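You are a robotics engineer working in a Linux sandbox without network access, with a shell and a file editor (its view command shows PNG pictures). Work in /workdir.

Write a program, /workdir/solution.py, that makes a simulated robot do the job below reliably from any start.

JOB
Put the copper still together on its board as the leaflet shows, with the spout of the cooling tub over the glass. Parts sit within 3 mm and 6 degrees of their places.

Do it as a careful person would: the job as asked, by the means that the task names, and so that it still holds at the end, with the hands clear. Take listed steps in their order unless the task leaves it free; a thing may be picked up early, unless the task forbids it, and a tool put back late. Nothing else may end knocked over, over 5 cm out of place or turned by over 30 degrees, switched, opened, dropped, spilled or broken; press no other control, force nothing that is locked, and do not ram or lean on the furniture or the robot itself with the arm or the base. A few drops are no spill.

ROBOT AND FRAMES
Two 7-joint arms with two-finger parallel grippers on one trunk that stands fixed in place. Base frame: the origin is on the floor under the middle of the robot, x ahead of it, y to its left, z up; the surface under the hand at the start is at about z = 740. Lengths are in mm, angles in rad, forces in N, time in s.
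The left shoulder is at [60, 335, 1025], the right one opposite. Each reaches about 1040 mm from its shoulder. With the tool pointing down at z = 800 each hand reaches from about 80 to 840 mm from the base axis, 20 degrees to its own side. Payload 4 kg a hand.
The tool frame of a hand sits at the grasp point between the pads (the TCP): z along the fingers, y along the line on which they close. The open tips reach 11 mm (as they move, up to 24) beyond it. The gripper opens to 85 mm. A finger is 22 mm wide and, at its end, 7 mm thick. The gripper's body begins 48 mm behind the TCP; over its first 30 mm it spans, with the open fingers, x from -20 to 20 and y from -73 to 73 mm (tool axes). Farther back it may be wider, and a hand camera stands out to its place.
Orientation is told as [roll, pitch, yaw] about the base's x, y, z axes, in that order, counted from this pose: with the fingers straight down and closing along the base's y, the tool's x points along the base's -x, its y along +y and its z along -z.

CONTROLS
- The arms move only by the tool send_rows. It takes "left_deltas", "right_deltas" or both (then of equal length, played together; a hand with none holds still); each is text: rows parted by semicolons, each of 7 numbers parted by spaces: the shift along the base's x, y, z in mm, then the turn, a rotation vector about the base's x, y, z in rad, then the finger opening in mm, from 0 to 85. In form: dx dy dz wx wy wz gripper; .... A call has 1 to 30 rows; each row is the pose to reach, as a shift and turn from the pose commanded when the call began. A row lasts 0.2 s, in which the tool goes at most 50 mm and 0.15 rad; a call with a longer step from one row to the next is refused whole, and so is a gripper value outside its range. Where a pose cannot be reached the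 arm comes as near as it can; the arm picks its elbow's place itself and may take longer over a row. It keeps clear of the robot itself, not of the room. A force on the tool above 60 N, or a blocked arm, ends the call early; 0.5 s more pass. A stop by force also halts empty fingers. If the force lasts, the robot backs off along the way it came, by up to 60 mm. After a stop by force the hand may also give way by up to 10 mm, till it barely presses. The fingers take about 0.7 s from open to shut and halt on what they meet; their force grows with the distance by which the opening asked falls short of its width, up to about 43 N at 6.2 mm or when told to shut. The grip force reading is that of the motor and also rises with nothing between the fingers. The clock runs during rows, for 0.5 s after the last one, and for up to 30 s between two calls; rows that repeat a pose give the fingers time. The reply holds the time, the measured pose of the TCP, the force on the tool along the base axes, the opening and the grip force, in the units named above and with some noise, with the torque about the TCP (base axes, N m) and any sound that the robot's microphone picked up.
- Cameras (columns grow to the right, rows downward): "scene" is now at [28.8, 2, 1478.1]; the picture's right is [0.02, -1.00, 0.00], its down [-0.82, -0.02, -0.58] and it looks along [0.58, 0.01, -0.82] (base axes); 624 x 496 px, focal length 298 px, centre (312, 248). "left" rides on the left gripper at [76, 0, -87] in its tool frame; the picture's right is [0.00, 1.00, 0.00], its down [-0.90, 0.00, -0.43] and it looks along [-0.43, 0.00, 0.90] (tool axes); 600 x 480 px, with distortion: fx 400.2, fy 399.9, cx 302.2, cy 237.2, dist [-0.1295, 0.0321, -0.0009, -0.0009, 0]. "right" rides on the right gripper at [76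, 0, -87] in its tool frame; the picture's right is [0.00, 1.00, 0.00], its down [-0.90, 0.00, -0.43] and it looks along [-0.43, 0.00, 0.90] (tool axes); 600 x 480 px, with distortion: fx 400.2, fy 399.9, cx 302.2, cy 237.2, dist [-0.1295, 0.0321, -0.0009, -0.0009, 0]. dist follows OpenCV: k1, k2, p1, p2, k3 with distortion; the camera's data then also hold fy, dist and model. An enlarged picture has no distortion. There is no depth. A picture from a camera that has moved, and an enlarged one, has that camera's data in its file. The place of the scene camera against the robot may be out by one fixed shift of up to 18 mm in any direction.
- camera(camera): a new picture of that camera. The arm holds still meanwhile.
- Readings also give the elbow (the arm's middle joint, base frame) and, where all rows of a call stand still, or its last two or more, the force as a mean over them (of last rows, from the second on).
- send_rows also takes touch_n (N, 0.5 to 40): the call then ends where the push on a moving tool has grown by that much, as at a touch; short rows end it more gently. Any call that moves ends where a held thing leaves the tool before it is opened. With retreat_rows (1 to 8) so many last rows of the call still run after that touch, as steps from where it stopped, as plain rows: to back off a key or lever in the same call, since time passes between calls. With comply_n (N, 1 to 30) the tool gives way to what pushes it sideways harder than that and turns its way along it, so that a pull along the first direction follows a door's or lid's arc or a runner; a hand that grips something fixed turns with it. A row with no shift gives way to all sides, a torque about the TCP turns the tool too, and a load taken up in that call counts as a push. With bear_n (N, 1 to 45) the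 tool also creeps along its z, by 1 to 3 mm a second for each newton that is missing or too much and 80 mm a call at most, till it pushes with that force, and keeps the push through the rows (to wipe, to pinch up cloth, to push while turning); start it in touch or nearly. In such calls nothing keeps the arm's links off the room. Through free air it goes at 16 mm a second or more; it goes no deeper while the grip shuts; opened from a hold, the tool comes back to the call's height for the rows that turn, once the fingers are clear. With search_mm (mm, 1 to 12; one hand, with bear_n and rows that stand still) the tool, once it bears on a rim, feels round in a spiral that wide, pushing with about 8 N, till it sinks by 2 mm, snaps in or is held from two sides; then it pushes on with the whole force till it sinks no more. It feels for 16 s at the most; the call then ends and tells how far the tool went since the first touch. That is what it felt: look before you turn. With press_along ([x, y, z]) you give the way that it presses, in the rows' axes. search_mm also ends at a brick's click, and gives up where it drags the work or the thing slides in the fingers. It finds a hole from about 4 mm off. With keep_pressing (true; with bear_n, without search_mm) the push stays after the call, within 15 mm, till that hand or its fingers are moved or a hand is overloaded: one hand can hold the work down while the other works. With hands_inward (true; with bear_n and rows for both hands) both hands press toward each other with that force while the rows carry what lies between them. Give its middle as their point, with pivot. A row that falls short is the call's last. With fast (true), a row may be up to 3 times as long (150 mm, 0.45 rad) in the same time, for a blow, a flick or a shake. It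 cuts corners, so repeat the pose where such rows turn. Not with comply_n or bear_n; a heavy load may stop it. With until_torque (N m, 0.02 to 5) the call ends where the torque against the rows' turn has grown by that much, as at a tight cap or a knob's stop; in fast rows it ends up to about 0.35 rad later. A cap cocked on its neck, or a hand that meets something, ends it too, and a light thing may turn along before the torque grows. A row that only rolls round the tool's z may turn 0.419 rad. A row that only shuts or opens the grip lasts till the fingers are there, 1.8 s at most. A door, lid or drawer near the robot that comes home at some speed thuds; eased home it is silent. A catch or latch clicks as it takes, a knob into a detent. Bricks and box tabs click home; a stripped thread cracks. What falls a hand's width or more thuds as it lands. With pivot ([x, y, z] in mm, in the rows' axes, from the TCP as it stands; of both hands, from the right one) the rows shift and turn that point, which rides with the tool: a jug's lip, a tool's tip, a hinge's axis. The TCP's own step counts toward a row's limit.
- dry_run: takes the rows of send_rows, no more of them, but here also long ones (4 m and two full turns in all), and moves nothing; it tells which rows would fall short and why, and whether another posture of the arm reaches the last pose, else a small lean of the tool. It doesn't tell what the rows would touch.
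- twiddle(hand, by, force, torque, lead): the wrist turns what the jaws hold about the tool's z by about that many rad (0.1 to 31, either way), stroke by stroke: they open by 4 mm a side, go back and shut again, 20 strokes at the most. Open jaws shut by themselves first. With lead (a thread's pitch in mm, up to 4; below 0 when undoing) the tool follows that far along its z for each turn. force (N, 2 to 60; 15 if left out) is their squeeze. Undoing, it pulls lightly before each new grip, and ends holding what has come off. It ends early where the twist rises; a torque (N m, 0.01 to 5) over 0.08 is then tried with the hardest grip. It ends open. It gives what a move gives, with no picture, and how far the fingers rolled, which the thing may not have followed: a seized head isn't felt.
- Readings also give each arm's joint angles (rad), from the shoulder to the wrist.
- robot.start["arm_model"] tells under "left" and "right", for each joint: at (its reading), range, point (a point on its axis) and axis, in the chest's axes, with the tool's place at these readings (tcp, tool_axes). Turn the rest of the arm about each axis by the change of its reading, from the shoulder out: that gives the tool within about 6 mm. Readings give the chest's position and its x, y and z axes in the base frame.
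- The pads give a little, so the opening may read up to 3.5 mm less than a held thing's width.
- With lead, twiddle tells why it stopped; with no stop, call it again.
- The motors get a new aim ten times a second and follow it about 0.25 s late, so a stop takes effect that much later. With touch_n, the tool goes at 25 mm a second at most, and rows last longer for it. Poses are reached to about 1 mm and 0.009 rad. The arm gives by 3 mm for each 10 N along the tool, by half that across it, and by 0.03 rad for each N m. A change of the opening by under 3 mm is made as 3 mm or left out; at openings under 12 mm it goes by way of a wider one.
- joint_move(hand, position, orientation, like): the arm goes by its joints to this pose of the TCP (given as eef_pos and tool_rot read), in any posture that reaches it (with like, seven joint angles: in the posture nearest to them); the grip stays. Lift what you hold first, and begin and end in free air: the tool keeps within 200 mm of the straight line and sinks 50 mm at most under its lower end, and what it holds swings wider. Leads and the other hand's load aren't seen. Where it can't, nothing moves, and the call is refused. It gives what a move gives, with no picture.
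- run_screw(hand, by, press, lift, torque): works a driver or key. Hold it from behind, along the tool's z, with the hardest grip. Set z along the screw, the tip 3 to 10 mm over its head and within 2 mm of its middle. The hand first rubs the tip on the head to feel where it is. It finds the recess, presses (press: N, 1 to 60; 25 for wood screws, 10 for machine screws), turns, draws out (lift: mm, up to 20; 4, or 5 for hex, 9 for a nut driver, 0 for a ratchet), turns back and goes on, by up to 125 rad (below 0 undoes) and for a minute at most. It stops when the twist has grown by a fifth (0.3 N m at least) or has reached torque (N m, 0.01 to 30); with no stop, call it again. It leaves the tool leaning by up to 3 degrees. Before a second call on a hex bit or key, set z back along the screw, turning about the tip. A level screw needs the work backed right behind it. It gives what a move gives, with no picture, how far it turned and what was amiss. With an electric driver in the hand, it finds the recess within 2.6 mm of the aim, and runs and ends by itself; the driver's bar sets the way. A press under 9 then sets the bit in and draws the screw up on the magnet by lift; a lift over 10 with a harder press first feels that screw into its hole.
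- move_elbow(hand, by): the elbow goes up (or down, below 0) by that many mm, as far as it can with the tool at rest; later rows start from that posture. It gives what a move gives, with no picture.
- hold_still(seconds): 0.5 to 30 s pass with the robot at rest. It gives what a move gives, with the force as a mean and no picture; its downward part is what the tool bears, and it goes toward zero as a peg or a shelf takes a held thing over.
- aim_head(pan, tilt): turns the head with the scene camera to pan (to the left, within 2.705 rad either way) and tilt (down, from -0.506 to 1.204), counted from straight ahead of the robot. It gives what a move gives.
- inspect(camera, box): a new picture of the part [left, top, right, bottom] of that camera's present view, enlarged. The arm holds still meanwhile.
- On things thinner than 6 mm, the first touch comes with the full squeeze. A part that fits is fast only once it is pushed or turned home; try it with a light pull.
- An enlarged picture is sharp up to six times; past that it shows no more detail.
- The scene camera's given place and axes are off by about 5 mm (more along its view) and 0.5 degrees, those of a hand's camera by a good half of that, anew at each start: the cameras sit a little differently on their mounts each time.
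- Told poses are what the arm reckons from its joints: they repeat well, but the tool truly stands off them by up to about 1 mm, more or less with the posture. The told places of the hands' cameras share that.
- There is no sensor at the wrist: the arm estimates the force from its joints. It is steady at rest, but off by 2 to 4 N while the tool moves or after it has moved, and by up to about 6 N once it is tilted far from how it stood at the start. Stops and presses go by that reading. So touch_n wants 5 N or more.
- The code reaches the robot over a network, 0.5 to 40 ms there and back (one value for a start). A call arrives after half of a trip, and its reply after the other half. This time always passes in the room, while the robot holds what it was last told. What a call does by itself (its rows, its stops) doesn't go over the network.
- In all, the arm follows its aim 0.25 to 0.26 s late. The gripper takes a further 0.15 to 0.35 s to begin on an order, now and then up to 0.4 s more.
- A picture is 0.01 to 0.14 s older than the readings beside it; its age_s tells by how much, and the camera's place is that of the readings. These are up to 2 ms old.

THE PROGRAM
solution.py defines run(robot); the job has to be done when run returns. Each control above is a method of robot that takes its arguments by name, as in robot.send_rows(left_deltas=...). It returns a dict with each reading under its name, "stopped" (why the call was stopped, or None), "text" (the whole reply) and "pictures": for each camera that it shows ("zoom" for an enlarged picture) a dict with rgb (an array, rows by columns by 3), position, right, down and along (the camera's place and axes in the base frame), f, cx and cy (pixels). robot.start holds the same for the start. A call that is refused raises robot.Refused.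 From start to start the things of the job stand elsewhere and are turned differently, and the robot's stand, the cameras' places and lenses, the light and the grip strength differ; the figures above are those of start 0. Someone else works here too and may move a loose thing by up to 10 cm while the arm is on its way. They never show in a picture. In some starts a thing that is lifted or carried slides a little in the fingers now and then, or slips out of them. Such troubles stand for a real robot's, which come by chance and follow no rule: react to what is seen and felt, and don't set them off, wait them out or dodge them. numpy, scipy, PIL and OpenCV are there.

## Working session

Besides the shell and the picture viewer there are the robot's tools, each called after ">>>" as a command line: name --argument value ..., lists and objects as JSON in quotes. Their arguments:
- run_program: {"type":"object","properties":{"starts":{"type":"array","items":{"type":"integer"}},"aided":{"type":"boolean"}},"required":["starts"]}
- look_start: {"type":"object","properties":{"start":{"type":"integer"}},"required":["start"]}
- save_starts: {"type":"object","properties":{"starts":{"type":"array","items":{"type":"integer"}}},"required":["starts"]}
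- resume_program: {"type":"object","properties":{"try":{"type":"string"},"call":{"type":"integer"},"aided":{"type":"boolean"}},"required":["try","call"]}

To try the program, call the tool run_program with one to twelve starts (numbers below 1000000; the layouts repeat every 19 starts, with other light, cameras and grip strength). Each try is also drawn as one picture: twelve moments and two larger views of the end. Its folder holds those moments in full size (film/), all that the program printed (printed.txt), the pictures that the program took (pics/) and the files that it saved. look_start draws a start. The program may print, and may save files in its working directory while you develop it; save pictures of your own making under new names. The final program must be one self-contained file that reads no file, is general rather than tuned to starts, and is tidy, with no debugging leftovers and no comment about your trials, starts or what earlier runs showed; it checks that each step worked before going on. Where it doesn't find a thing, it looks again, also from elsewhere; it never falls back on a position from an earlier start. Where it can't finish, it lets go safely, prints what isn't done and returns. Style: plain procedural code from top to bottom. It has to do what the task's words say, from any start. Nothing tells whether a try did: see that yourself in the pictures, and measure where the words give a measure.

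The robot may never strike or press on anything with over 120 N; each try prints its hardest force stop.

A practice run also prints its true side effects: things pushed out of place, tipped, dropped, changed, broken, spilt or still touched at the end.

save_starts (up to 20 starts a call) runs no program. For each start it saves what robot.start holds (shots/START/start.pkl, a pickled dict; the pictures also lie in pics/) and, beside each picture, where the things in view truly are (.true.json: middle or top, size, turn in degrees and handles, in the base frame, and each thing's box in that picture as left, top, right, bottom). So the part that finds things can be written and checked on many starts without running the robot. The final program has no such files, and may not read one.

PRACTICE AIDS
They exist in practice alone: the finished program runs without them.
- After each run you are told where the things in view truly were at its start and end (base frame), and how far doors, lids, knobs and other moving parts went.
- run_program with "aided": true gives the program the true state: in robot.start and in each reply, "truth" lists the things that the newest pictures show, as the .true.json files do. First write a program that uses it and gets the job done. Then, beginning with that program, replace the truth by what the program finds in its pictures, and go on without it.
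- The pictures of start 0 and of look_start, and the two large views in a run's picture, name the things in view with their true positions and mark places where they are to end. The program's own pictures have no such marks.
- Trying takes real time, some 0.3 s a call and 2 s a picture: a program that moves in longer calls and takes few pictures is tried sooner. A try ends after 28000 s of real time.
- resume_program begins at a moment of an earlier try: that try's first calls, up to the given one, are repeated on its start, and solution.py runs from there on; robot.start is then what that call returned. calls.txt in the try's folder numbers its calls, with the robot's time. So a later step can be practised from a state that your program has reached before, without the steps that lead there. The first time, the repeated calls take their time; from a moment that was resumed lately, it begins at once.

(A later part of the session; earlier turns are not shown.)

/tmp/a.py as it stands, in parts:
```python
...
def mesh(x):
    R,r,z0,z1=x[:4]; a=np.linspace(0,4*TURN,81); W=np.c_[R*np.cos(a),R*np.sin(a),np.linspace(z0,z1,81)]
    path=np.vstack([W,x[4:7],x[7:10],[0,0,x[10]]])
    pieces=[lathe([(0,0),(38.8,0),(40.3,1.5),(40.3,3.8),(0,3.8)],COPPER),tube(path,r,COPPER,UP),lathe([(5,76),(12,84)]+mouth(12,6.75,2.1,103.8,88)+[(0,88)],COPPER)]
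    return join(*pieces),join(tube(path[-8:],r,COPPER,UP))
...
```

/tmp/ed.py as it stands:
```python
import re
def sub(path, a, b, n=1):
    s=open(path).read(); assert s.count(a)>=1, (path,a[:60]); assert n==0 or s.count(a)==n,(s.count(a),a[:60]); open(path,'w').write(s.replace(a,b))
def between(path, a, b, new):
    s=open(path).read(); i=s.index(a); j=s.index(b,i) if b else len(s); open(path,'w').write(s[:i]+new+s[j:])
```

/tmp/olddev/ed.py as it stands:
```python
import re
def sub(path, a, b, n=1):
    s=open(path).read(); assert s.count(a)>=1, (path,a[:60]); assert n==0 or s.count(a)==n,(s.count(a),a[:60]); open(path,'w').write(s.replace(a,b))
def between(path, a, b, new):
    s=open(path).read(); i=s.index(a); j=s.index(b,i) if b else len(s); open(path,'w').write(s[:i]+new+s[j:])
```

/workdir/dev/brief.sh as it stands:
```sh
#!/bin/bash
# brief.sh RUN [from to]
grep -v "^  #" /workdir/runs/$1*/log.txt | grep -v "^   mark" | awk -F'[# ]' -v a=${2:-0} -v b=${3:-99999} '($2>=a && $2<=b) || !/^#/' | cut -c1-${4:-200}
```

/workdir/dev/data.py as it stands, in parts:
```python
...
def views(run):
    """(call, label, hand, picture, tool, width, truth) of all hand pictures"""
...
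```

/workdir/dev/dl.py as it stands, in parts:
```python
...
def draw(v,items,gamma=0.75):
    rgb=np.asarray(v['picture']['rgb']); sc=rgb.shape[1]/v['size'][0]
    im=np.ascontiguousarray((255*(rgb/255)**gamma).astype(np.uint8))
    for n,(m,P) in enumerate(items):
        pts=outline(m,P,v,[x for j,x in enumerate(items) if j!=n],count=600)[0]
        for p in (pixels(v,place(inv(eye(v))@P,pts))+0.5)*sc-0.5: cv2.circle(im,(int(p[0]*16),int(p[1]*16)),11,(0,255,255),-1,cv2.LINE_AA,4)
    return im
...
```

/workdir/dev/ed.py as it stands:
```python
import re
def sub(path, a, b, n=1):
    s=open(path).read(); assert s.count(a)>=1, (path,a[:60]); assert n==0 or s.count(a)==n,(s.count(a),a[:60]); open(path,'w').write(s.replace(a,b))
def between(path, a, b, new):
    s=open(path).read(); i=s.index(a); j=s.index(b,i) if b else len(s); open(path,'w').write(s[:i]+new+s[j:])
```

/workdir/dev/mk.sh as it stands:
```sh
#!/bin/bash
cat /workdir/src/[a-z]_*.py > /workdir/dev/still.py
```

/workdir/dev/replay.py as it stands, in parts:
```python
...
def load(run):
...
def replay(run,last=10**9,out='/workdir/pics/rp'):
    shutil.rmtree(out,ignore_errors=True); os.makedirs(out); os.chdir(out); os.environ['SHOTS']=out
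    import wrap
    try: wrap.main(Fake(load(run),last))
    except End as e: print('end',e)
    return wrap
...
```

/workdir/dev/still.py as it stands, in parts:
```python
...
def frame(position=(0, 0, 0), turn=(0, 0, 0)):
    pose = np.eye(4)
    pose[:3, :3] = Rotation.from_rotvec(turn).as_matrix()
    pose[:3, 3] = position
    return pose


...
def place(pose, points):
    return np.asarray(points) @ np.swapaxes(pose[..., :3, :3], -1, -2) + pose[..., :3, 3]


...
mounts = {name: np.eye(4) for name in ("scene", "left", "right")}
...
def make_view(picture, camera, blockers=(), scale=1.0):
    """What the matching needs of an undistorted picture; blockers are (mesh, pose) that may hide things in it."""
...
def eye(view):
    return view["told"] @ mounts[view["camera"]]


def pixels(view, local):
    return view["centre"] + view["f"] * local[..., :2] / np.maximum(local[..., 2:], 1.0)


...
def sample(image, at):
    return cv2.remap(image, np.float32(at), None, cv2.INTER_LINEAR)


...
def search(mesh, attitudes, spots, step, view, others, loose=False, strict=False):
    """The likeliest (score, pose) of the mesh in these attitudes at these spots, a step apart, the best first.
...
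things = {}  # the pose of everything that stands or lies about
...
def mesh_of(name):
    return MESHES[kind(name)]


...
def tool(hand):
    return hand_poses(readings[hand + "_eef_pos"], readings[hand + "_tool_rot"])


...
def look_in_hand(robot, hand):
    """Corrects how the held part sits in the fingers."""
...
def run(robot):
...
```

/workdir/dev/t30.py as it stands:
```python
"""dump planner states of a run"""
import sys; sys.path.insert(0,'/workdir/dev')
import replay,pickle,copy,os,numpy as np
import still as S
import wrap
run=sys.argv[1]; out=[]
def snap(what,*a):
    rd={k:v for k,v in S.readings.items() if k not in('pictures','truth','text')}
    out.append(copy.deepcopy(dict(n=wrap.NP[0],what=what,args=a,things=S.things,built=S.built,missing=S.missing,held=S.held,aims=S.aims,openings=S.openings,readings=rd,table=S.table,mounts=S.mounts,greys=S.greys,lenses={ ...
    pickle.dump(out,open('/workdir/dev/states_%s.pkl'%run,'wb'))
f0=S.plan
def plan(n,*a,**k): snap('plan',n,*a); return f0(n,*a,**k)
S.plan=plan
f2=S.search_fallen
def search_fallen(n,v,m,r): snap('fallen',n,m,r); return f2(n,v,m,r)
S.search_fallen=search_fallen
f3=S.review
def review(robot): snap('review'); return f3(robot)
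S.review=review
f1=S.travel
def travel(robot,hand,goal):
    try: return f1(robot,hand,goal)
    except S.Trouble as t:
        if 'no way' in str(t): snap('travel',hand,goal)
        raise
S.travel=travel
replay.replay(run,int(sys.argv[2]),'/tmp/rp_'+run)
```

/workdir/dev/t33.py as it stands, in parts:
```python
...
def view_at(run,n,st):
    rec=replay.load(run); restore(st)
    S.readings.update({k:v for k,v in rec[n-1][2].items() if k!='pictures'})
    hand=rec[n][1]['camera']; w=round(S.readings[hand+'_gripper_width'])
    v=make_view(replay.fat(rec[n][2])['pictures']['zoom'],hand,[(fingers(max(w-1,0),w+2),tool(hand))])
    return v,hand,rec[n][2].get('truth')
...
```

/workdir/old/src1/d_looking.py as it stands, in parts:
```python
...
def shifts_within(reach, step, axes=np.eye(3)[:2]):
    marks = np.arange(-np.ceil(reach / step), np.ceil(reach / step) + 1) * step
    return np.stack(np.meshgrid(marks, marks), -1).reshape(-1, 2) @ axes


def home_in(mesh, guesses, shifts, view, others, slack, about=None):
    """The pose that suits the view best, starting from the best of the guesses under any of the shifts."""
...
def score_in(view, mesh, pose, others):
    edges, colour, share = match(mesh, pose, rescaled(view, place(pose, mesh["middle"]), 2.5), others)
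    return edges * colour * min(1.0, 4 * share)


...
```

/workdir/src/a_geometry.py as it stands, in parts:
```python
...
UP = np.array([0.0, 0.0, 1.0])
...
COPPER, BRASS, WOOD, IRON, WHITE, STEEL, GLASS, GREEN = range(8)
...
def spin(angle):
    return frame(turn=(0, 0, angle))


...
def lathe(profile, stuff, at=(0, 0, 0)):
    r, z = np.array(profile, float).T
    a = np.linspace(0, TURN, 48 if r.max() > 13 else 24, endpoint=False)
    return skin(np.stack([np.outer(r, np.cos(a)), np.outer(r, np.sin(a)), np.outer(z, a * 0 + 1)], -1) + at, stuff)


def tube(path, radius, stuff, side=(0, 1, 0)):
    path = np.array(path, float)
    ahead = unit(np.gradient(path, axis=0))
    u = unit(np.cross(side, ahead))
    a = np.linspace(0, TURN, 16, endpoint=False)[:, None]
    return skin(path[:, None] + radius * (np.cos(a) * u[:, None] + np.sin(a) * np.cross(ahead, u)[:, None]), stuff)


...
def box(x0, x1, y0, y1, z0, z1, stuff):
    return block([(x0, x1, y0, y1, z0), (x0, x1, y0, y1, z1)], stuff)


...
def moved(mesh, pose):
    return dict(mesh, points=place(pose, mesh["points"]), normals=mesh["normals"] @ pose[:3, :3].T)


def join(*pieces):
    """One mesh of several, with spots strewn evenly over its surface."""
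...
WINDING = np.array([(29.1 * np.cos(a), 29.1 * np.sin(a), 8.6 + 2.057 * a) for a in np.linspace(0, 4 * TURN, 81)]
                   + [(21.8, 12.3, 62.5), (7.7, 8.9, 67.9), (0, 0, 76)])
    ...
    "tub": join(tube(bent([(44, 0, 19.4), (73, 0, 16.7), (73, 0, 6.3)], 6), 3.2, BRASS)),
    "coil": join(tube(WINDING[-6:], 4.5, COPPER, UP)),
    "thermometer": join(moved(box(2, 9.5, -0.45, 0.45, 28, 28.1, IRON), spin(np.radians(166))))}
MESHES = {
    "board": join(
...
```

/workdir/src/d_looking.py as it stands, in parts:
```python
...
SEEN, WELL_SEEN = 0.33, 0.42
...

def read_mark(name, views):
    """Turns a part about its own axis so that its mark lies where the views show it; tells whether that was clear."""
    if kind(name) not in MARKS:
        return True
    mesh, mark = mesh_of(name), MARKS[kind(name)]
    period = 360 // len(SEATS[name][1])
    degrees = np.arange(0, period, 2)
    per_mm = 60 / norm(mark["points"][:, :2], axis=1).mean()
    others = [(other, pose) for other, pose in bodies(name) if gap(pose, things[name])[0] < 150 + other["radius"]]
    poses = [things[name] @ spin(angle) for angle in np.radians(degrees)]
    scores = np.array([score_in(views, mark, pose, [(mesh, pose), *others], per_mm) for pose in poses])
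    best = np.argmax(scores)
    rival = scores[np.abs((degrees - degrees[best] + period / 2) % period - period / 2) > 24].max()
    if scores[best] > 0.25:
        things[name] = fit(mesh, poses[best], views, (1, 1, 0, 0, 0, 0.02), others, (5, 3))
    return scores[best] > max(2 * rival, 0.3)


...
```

View /workdir/pics/a.png

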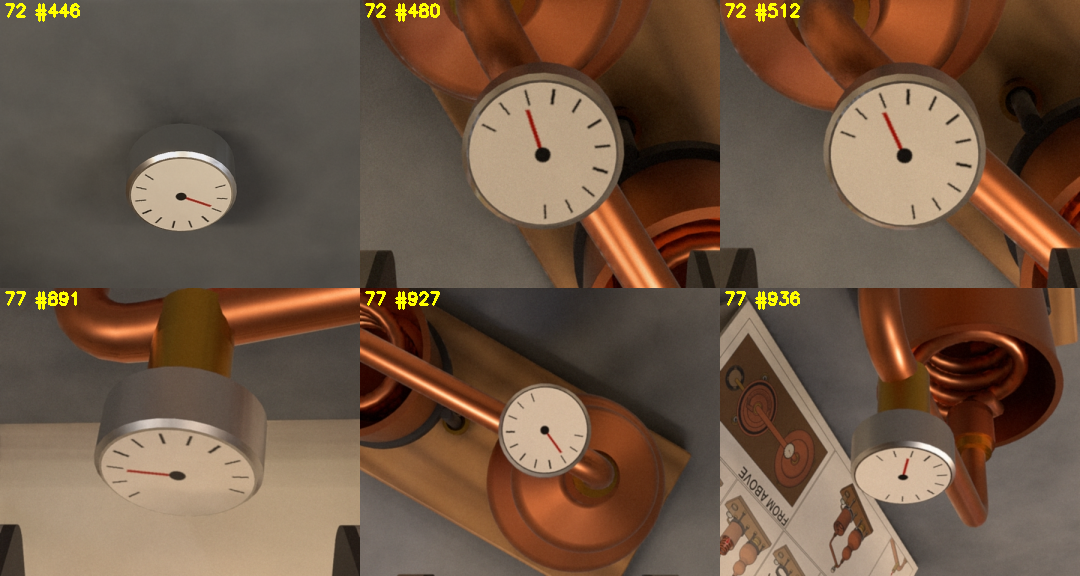

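```bash
cd /workdir && export OMP_NUM_THREADS=1 && cat > dev/t39.py <<'E'
"""collects the views in which the thermometer was examined upright, with truth"""
import sys; sys.path.insert(0,'/workdir/dev')
from dl import *
import replay,re,os
def dials():
    if os.path.exists('/workdir/dev/dials.pkl'): return pickle.load(open('/workdir/dev/dials.pkl','rb'))
    out=[]
    for f in sorted(glob.glob('/workdir/runs/01[6-9]*/log.txt')+glob.glob('/workdir/runs/02*/log.txt')):
        L=open(f).read(); run=f.split('/')[-2]; m=re.search(r'^mounts (\{.*\}) board',L,re.M)
        ex=re.findall(r'^#(\d+) examine thermometer True 1 views.*?\((\[[-\d., ]+\]), (\[[-\d., ]+\])\)',L,re.M)
        if not(m and ex): continue
        M={}
        for k,(p,e) in eval(m[1]).items(): M[k]=frame(p,Rotation.from_euler('xyz',e,degrees=True).as_rotvec())
        rec=replay.load(run)
        for n,p,e in ex:
            k,kw,o=rec[int(n)]; t=[t for t in o.get('truth') or [] if t['name']=='dial thermometer']
            if t and abs(t[0]['tilt'])<3: out.append((run[-2:],int(n),M,kw['camera'],o['pictures']['zoom'],frame(eval(p),Rotation.from_euler('xyz',eval(e),degrees=True).as_rotvec()),t[0]))
    pickle.dump(out,open('/workdir/dev/dials.pkl','wb')); return out
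def view(c):
    S.mounts.update(c[2]); return make_view(dict(c[4],rgb=cv2.imdecode(c[4]['rgb'],1)),c[3])
if __name__=='__main__':
    ims=[]
    for c in dials():
        v=view(c); P=frame(c[5][:3,3],(0,0,np.radians(c[6]['yaw']))); g=np.linspace(-15,15,301); X,Y=np.meshgrid(g,-g); rgb=np.float32(v['picture']['rgb'])
        f=lambda dx,dy:sample(rgb,pixels(v,place(inv(eye(v))@P,np.stack([X+dx,Y+dy,0*X+28],-1))))
        im=f(0,0); d=cv2.GaussianBlur(im[...,0],(0,0),8)[110:191,110:191]; j,i=np.unravel_index(d.argmin(),d.shape); im=f(g[110+i],-g[110+j])
        ims.append(im/np.median(im[100:200,100:200],(0,1)))
    A=np.median(ims,0); print(len(ims)); cv2.imwrite('/workdir/pics/a.png',np.clip(A[...,::-1]*220,0,255))
    a=np.arange(0,360,0.5); pol=lambda r:cv2.remap(np.float32(A[...,1]),np.float32(150+10*np.outer(r,np.cos(np.radians(a)))),np.float32(150-10*np.outer(r,np.sin(np.radians(a)))),1)
    for lo,hi in((10.5,11.8),(4,8)):
        p=pol(np.linspace(lo,hi,9)).mean(0); ks=[k for k in range(720) if p[k]==np.roll(p,10-k)[:21].min() and p[k]<0.9]; print([(a[k],round(float(p[k]),2)) for k in ks])
    r=np.arange(0,14,0.4); print(np.c_[r,pol(r)[:,[2*x for x in (18,42,66,90,114)]].mean(1),pol(r)[:,540],pol(r)[:,330]].T)
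E
python dev/t39.py
```

```text
33
[(np.float64(17.5), 0.45), (np.float64(42.0), 0.27), (np.float64(66.0), 0.36), (np.float64(89.5), 0.29), (np.float64(114.0), 0.38), (np.float64(138.0), 0.27), (np.float64(162.0), 0.47), (np.float64(186.5), 0.5), (np.float64(210.0), 0.49), (np.float64(330.0), 0.47), (np.float64(354.0), 0.48)]
[(np.float64(166.0), 0.22)]
[[ 0.    0.4   0.8   1.2   1.6   2.    2.4   2.8   3.2   3.6   4.    4.4   4.8   5.2   5.6   6.    6.4   6.8   7.2   7.6   8.    8.4   8.8   9.2   9.6  10.   10.4  10.8  11.2  11.6  12.   12.4
  12.8  13.2  13.6 ]
 [ 0.18  0.18  0.18  0.24  0.92  1.    1.    1.    1.    1.    1.    1.    1.    1.    1.    1.    1.    1.    1.    1.    1.    1.    1.    1.    0.81  0.39  0.37  0.35  0.38  0.37  0.38  0.53
   0.98  1.    0.83]
 [ 0.18  0.17  0.19  0.22  0.94  1.    1.    1.    1.01  1.    1.    1.    1.    1.    1.    1.    1.    1.    1.    1.    1.01  1.    1.    1.    1.    1.    1.01  1.    1.    1.    1.01  1.01
   1.01  1.01  0.85]
 [ 0.18  0.18  0.18  0.16  0.27  0.24  0.23  0.25  0.22  0.23  0.26  0.25  0.27  0.27  0.26  0.31  0.26  0.25  0.27  0.27  0.29  0.31  0.54  0.99  0.99  0.99  1.    1.    1.    1.    1.    1.
   1.    1.    0.77]][ WARN:0@4.135] global loadsave.cpp:1063 imwrite_ Unsupported depth image for selected encoder is fallbacked to CV_8U.
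```

View /workdir/pics/a.png

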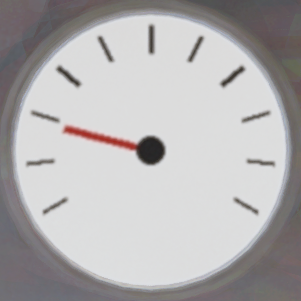

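```bash
cd /workdir && export OMP_NUM_THREADS=1 && cat > /tmp/e8.py <<'E'
import sys; sys.path.insert(0,'/workdir/dev')
from ed import *
p='/workdir/src/a_geometry.py'
sub(p,'''    "coil": join(tube(WINDING[-6:], 4.5, COPPER, UP)),
    "thermometer": join(moved(box(2, 9.5, -0.45, 0.45, 28, 28.1, IRON), spin(np.radians(166))))}
''','''    "coil": join(tube(WINDING[-6:], 4.5, COPPER, UP))}
DIAL = join(lathe([(1.45, 28), (0, 28.1)], IRON),
            *[moved(box(inner, outer, -0.33, 0.33, 28, 28.05, IRON), spin(np.radians(degrees)))
              for inner, outer, degrees in [(1.5, 8.8, 166)] + [(9.7, 12.4, tick) for tick in range(-30, 211, 24)]])
''')
p='/workdir/src/d_looking.py'
sub(p,'''def read_mark(name, views):
    """Turns a part about its own axis so that its mark lies where the views show it; tells whether that was clear."""
''','''def read_dial(name, views):
    """Turns the thermometer so that its needle and ticks lie where the views show them; tells whether they do."""
    body = [(mesh_of(name), things[name])]
    poses = [things[name] @ spin(angle) for angle in np.radians(range(0, 360, 2))]
    pose = home_in(DIAL, poses, shifts_within(1.8, 0.3), views, body, (1, 1, 0, 0, 0, 0.03), per_mm=4)
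    if score_in(views, DIAL, pose, body, 4) < WELL_SEEN:
        return False
    things[name] = pose
    return True


def read_mark(name, views):
    """Turns a part about its own axis so that its mark lies where the views show it; tells whether that was clear."""
    if name == "thermometer":
        return read_dial(name, views)
''')
E
python /tmp/e8.py && dev/mk.sh && cat > /tmp/d2.py <<'E'
import sys; sys.path.insert(0,'/workdir/dev')
from t39 import *
import time
out=[]
for c in dials():
    v=view(c); S.things.clear(); S.things['thermometer']=c[5]@spin(1.01); t0=time.process_time(); ok=read_dial('thermometer',[v]); P=S.things['thermometer']
    e=lambda P:(np.degrees(np.arctan2(P[1,0],P[0,0]))-c[6]['yaw']+180)%360-180
    out.append('%s z%d %.0f>%.1f (%.2f)'%(c[0],P[2,3],e(c[5]),e(P),score_in([v],DIAL,P,[],4)))
print('; '.join(out),time.process_time()-t0)
E
python /tmp/d2.py
```

```text
40 z740 -1>0.3 (0.74); 40 z995 -3>0.0 (0.78); 43 z740 2>-0.2 (0.76); 43 z995 0>0.0 (0.78); 49 z739 -1>-0.4 (0.73); 49 z995 -1>-0.3 (0.74); 52 z739 2>0.2 (0.72); 52 z995 -1>-0.2 (0.79); 53 z995 0>-0.4 (0.77); 53 z995 1>-0.3 (0.77); 54 z740 1>-0.6 (0.72); 54 z995 -0>0.3 (0.77); 54 z740 1>-0.2 (0.73); 54 z995 -1>0.4 (0.78); 57 z739 0>0.4 (0.73); 57 z995 -2>0.5 (0.76); 58 z740 1>0.2 (0.70); 58 z995 1>0.1 (0.74); 59 z739 -1>0.2 (0.70); 59 z995 -4>-0.3 (0.78); 60 z739 0>-0.3 (0.73); 60 z995 0>0.1 (0.78); 63 z739 -1>-0.3 (0.74); 63 z995 2>-0.4 (0.74); 66 z740 1>0.3 (0.71); 69 z739 2>0.1 (0.70); 69 z995 1>0.2 (0.78); 70 z740 1>-0.1 (0.71); 71 z740 1>0.3 (0.71); 72 z995 6>-0.4 (0.76); 72 z995 2>-0.4 (0.75); 77 z740 1>0.0 (0.65); 77 z995 10>-0.9 (0.67) 0.5915971380000009
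```

```bash
cd /workdir && export OMP_NUM_THREADS=1 && cp old/still5.py dev/still.py && python dev/t30.py 024_start77 700 | tail -1; dev/mk.sh; python - <<'E'
import cv2,glob,numpy as np
f=[glob.glob('/tmp/rp_024_start77/%04d_inhand*'%n)[0] for n in (573,577,478,484)]
f+=sorted(glob.glob('/tmp/rp_024_start77/06[6-9]*_inhand*'))[:2]
ims=[cv2.resize(cv2.imread(x),(450,360),interpolation=cv2.INTER_AREA) for x in f]; ims+=[ims[0]*0]*(6-len(ims))
cv2.imwrite('/workdir/pics/a.png',np.vstack([np.hstack(ims[:3]),np.hstack(ims[3:])]))
E
dev/brief.sh 024_start77 667 740 190 | grep -v "seek\|still 0\|rest" | head -20; grep -h "inhand" runs/02[0-4]*/log.txt runs/01[6-9]*/log.txt | python -c "
import sys,re,numpy as np
n=0
for l in sys.stdin:
    m=re.search(r'change \((\[.*?\]), (\[.*?\])\) \(.*?(\[.*?\])',l)
    if not m: continue
    n+=1; e=eval(m[3])
    if np.hypot(e[0],e[1])>3.2 and 'TILT' not in l: print(l[:130].strip())
print(n)"
```

```text
end at 701: send_rows
mounts {'scene': ([-12.6, 20.1, -3.6], [1.0, -0.2, 0.1]), 'left': ([2.1, 1.1, -3.9], [-0.1, -0.3, 0.3]), 'right': ([-5.0, 3.6, 7.5], [0.2, 0.6, 0.3])} board ([708.9, 58.3, 740.0], [-0.0, 0.0
rss 333
#669 PRINT Trying again: the neck slipped out of the fingers
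#681 review [] [0.79, 0.72, 0.54, 0.62, 0.7, 0.61, 0.8, 0.4, 0.66]
#685 fallen left [(0.51, [601.0, 66.0, 748.0], 88), (0.45, [605.0, 70.0, 764.0], 93), (0.44, [607.0, 70.0, 764.0], 85)] 23s
#698 examine neck True 3 views [0.58, 0.48, 0.34, 0.41, 0.58, 0.61, 0.61, 0.6, 0.42, 0.61, 0.61, 0.61, 0.61, 0.61, 0.61] ([599.5, 66.0, 750.0], [-91.8, 0.6, 69.1]) ('TILT 92/92 mid', [-0.3, 
#698 PLAN neck 0 right 11.5 depth 0 tipz 23.4 lean [0.73, 1.22] span/bend/roll/twist [[656.0, 652.0], [1.0, 1.5], [1.3, 2.4], [-0.9, 1.1]] ([590.0, -202.8, 741.6], [20.0, 0.0, 0.0]) 3.9s
#706 track neck right True 0.58 ([601.8, 64.2, 750.0], [-91.8, 0.6, 67.5]) ('TILT 92/92 mid', [2.4, -0.5, -0.6])
#710 track neck right True 0.40 ([601.7, 61.2, 750.0], [-91.8, 0.6, 66.9]) ('TILT 92/92 mid', [2.6, -3.1, -0.6])
#716 PRINT Trying again: the fingers missed the neck
#732 examine neck True 3 views [0.6, 0.55, 0.57, 0.58, 0.57, 0.57, 0.57, 0.57, 0.57] ([598.1, 62.7, 751.6], [-91.7, 0.0, 68.0]) ('TILT 92/92 mid', [-0.5, -0.5, 1.0]) off 
#732 PLAN neck 1 right 11.5 depth 0 tipz 23.4 lean [0.73, 1.22] span/bend/roll/twist [[654.0, 652.0], [1.0, 1.5], [1.3, 2.4], [-0.9, 1.1]] ([590.0, -202.8, 741.6], [20.0, 0.0, 0.0]) 5.1s
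#737 track neck right True 0.71 ([597.5, 63.2, 751.6], [-91.7, 0.0, 67.5]) ('TILT 92/92 mid', [-0.9, 0.4, 1.0])
VERDICT BAD ['thermometer'] burn 0.7/0 trip 0.5/1 trip 0.9/0 boil 1.3/0 siev 1.1/0 head 1.2/0 glas 1.0/0 tub 1.5/2 coil 1.6/0 neck 1.8/1 ther 1.5/10 rss 333 t 1440
real 1578 s
#624 inhand neck 0.75 change ([1.7, -2.1, -2.1], [-2.7, 4.0, 3.2]) ([4.3, 1.6, 0.8], 1.0)
#660 inhand thermometer 0.65 change ([0.4, 0.2, 0.5], [-0.2, 0.0, 0.1]) ([-3.1, -1.8, 0.5], 1.0)
#198 inhand tripod 1 0.53 change ([-0.1, -4.0, -0.3], [-0.1, 0.0, -0.5]) ([2.2, 3.9, 2.6], -0.0)
#478 inhand tub 0.58 change ([4.1, -2.5, -5.5], [-1.2, -4.5, -0.8]) ([-2.0, 6.9, 7.5], -3.0)
#577 inhand coil 0.16 change ([0.2, 0.2, 3.9], [-0.5, 5.9, -0.0]) ([9.4, -2.8, 5.0], 1.0)
#794 inhand neck 0.49 change ([-0.4, 0.4, -0.2], [-0.2, -0.0, 0.1]) ([-4.7, -1.3, 2.9], -2.0)
#838 inhand neck 0.65 change ([-0.0, 0.2, -0.1], [0.0, -0.0, 0.0]) ([-0.8, 3.1, 1.7], -0.0)
#906 inhand thermometer 0.53 change ([-0.1, -2.7, -0.5], [0.4, -0.0, -0.4]) ([-3.9, 2.6, 1.7], 11.0)
#910 inhand thermometer 0.51 change ([0.6, 0.2, -0.9], [0.0, 0.1, 0.2]) ([-3.3, 3.0, 2.7], 10.0)
#417 inhand neck 0.45 change ([1.4, 0.1, -1.5], [0.3, -4.6, 0.2]) pose ([497.5, 128.3, 941.7], [0.3, 4.8, -93.4]) ([1.5, 5.3, 7.7]
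#408 inhand neck 0.35 change ([-1.7, -0.0, -1.5], [1.1, -3.6, 1.1]) pose ([479.2, -11.8, 942.7], [-0.9, -3.7, 95.1]) ([1.2, 7.2, 3
#90 inhand burner 0.30 change ([3.3, 0.4, 9.1], [-0.5, -4.1, 0.1]) pose ([470.0, 177.8, 775.3], [-4.1, 0.8, -12.6]) ([3.0, 3.8, 12
#478 inhand thermometer 0.64 change ([0.8, -0.0, -0.4], [0.2, 0.2, -0.1]) ([-3.1, -2.0, 0.8], 2.0)
#348 inhand tub 0.72 change ([-0.2, -3.4, -0.4], [-0.7, -0.0, -1.2]) ([-1.8, 3.6, 1.1], -2.0)
#352 inhand tub 0.68 change ([0.5, -0.3, -0.1], [-0.1, -0.0, 0.3]) ([-3.7, -0.7, 1.2], -1.0)
#406 inhand coil 0.36 change ([0.4, -2.0, -0.5], [0.8, -0.0, -0.2]) ([-4.0, 1.1, 0.6], 34.0)
766Traceback (most recent call last):
  File "<stdin>", line 2, in <module>
IndexError: list index out of range
```

View /workdir/pics/a.png

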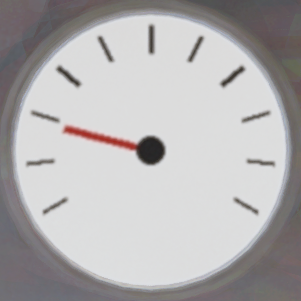

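```bash
cd /workdir && ls /tmp/rp_024_start77 | grep -i inhand | tr '\n' ' '; grep "inhand coil" /tmp/rp_024_start77/log.txt | cut -c1-150; python - <<'E'
import cv2,glob,numpy as np
f=sorted(glob.glob('/tmp/rp_024_start77/*_inhand_coil*'))[:4]; print(f)
ims=[cv2.resize(cv2.imread(x),(525,420),interpolation=cv2.INTER_AREA) for x in f]; ims+=[ims[0]*0]*(4-len(ims))
cv2.imwrite('/workdir/pics/a.png',np.vstack([np.hstack(ims[:2]),np.hstack(ims[2:])]))
E
```

```text
[]grep: /tmp/rp_024_start77/log.txt: No such file or directory
Traceback (most recent call last):
  File "<stdin>", line 3, in <module>
IndexError: list index out of range
```

```bash
cd /workdir && export OMP_NUM_THREADS=1 && ls /tmp/rp_024_start77 | head -3; grep "inhand coil" log.txt | cut -c1-150; cat > dev/t40.py <<'E'
import sys; sys.path.insert(0,'/workdir/dev')
from t33 import *
run='024_start77'; sts=pickle.load(open('/workdir/dev/states_%s.pkl'%run,'rb')); st=[s for s in sts if s['n']==573][0]
ims=[]
for n in (573,577):
    v,hand,tr=view_at(run,n,st); name,hold=S.held[hand]; mesh=mesh_of(name); pose=tool(hand)@hold
    t=[t for t in tr if 'coil' in t['name']][0]; print(t['centre'],t['tilt'],t['yaw'],place(pose,mesh['middle']))
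    log=[]; f0=S.score_in
    def sc(vs,m,P,*a,**k): o=f0(vs,m,P,*a,**k); log.append('%.2f/%.0f'%(o,np.degrees(gap(P,pose)[1]))); return o
    S.score_in=sc; S.hand_view=lambda *a:v; S.look_in_hand(None,hand); S.score_in=f0; print(log)
    ims.append(np.hstack([cv2.resize(draw(v,[(mesh,P)]),(525,420),interpolation=cv2.INTER_AREA)[...,::-1] for P in (pose,tool(hand)@S.held[hand][1])]))
cv2.imwrite('/workdir/pics/a.png',np.vstack(ims))
E
python dev/t40.py
```

```text
rec.pkl
#573 inhand coil 0.62 change ([0.5, 0.4, -0.6], [-0.0, 0.2, 0.1]) ([0.4, 0.2, 0.7], -0.0)
#577 inhand coil 0.16 change ([0.2, 0.2, 3.9], [-0.5, 5.9, -0.0]) ([9.4, -2.8, 5.0], 1.0)
#617 inhand coil 0.60 change ([0.3, -0.3, 0.0], [0.1, 0.0, 0.0]) ([0.6, 0.5, 0.7], 0.0)
#622 inhand coil 0.52 change ([0.4, 0.2, -0.2], [0.0, -0.0, 0.1]) ([0.1, 0.3, 1.4], -0.0)
[559.0, -102.0, 812.0] 0 86.0 [ 559.39 -101.8   812.59]
['0.62/0', '0.62/0']
[708.0, 113.0, 951.0] 2 89.0 [706.95 113.79 957.98]
['0.25/0', '0.41/3', '0.41/10', '0.33/7', '0.22/22', '0.26/19', '0.31/39', '0.25/29', '0.34/48', '0.23/50', '0.38/58', '0.19/54', '0.28/67', '0.19/65', '0.21/90', '0.15/76']
```

View /workdir/pics/a.png

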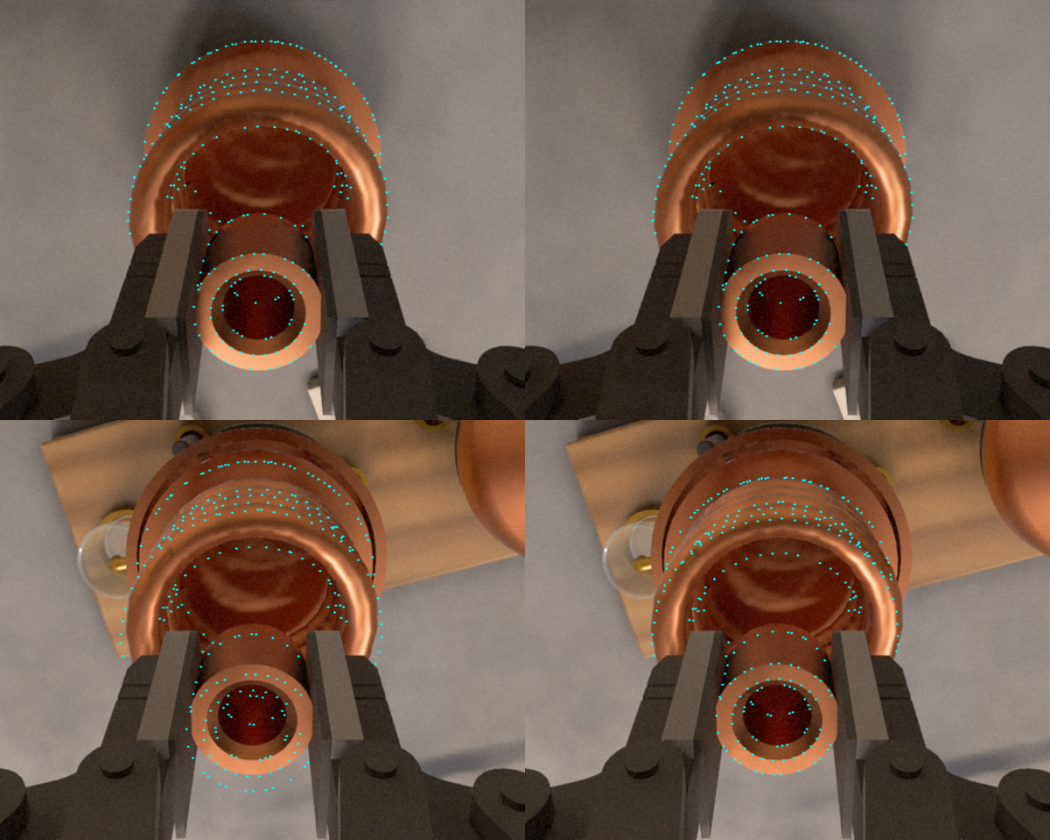

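```bash
cd /workdir && ls dev src old && wc -l src/*.py && cat dev/t40.py && cat dev/mk.sh
```

```text
dev:
__pycache__
brief.sh
coil.pkl
core.py
data.py
dials.pkl
dl.py
ed.py
fallen.pkl
fitshape.py
hooks.py
hs.py
mk.sh
mode.json
mode_off.py
motion0.py
pic.py
rect.py
replay.py
route_016_start39.pkl
route_016_start40.pkl
route_016_start42.pkl
scenemounts.pkl
shapes.py
short.py
solution_dev.py
states_021_start60.pkl
states_021_start61.pkl
states_021_start62.pkl
states_021_start63.pkl
states_021_start64.pkl
states_021_start65.pkl
states_022_start66.pkl
states_022_start67.pkl
states_022_start70.pkl
states_022_start71.pkl
states_024_start77.pkl
still.py
t1.py
t10.py
t11.py
t12.py
t13.py
t14.py
t14b.py
t15.py
t2.py
t20.py
t21.py
t22.py
t23.py
t24.py
t25.py
t3.py
t30.py
t31.py
t32.py
t33.py
t34.py
t35.py
t36.py
t37.py
t38.py
t39.py
t4.py
t40.py
t5.py
t6.py
t7.py
t8.py
t9.py
wrap.py
xlib.py

old:
hooks1.py
src1
src2
src3
src4
still3.py
still4.py
still5.py

src:
a_geometry.py
b_vision.py
c_motion.py
d_looking.py
e_steps.py
  240 src/a_geometry.py
  406 src/b_vision.py
  317 src/c_motion.py
  405 src/d_looking.py
  382 src/e_steps.py
 1750 total
import sys; sys.path.insert(0,'/workdir/dev')
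from t33 import *
run='024_start77'; sts=pickle.load(open('/workdir/dev/states_%s.pkl'%run,'rb')); st=[s for s in sts if s['n']==573][0]
ims=[]
for n in (573,577):
    v,hand,tr=view_at(run,n,st); name,hold=S.held[hand]; mesh=mesh_of(name); pose=tool(hand)@hold
    t=[t for t in tr if 'coil' in t['name']][0]; print(t['centre'],t['tilt'],t['yaw'],place(pose,mesh['middle']))
    log=[]; f0=S.score_in
    def sc(vs,m,P,*a,**k): o=f0(vs,m,P,*a,**k); log.append('%.2f/%.0f'%(o,np.degrees(gap(P,pose)[1]))); return o
    S.score_in=sc; S.hand_view=lambda *a:v; S.look_in_hand(None,hand); S.score_in=f0; print(log)
    ims.append(np.hstack([cv2.resize(draw(v,[(mesh,P)]),(525,420),interpolation=cv2.INTER_AREA)[...,::-1] for P in (pose,tool(hand)@S.held[hand][1])]))
cv2.imwrite('/workdir/pics/a.png',np.vstack(ims))
#!/bin/bash
cat /workdir/src/[a-z]_*.py > /workdir/dev/still.py
```

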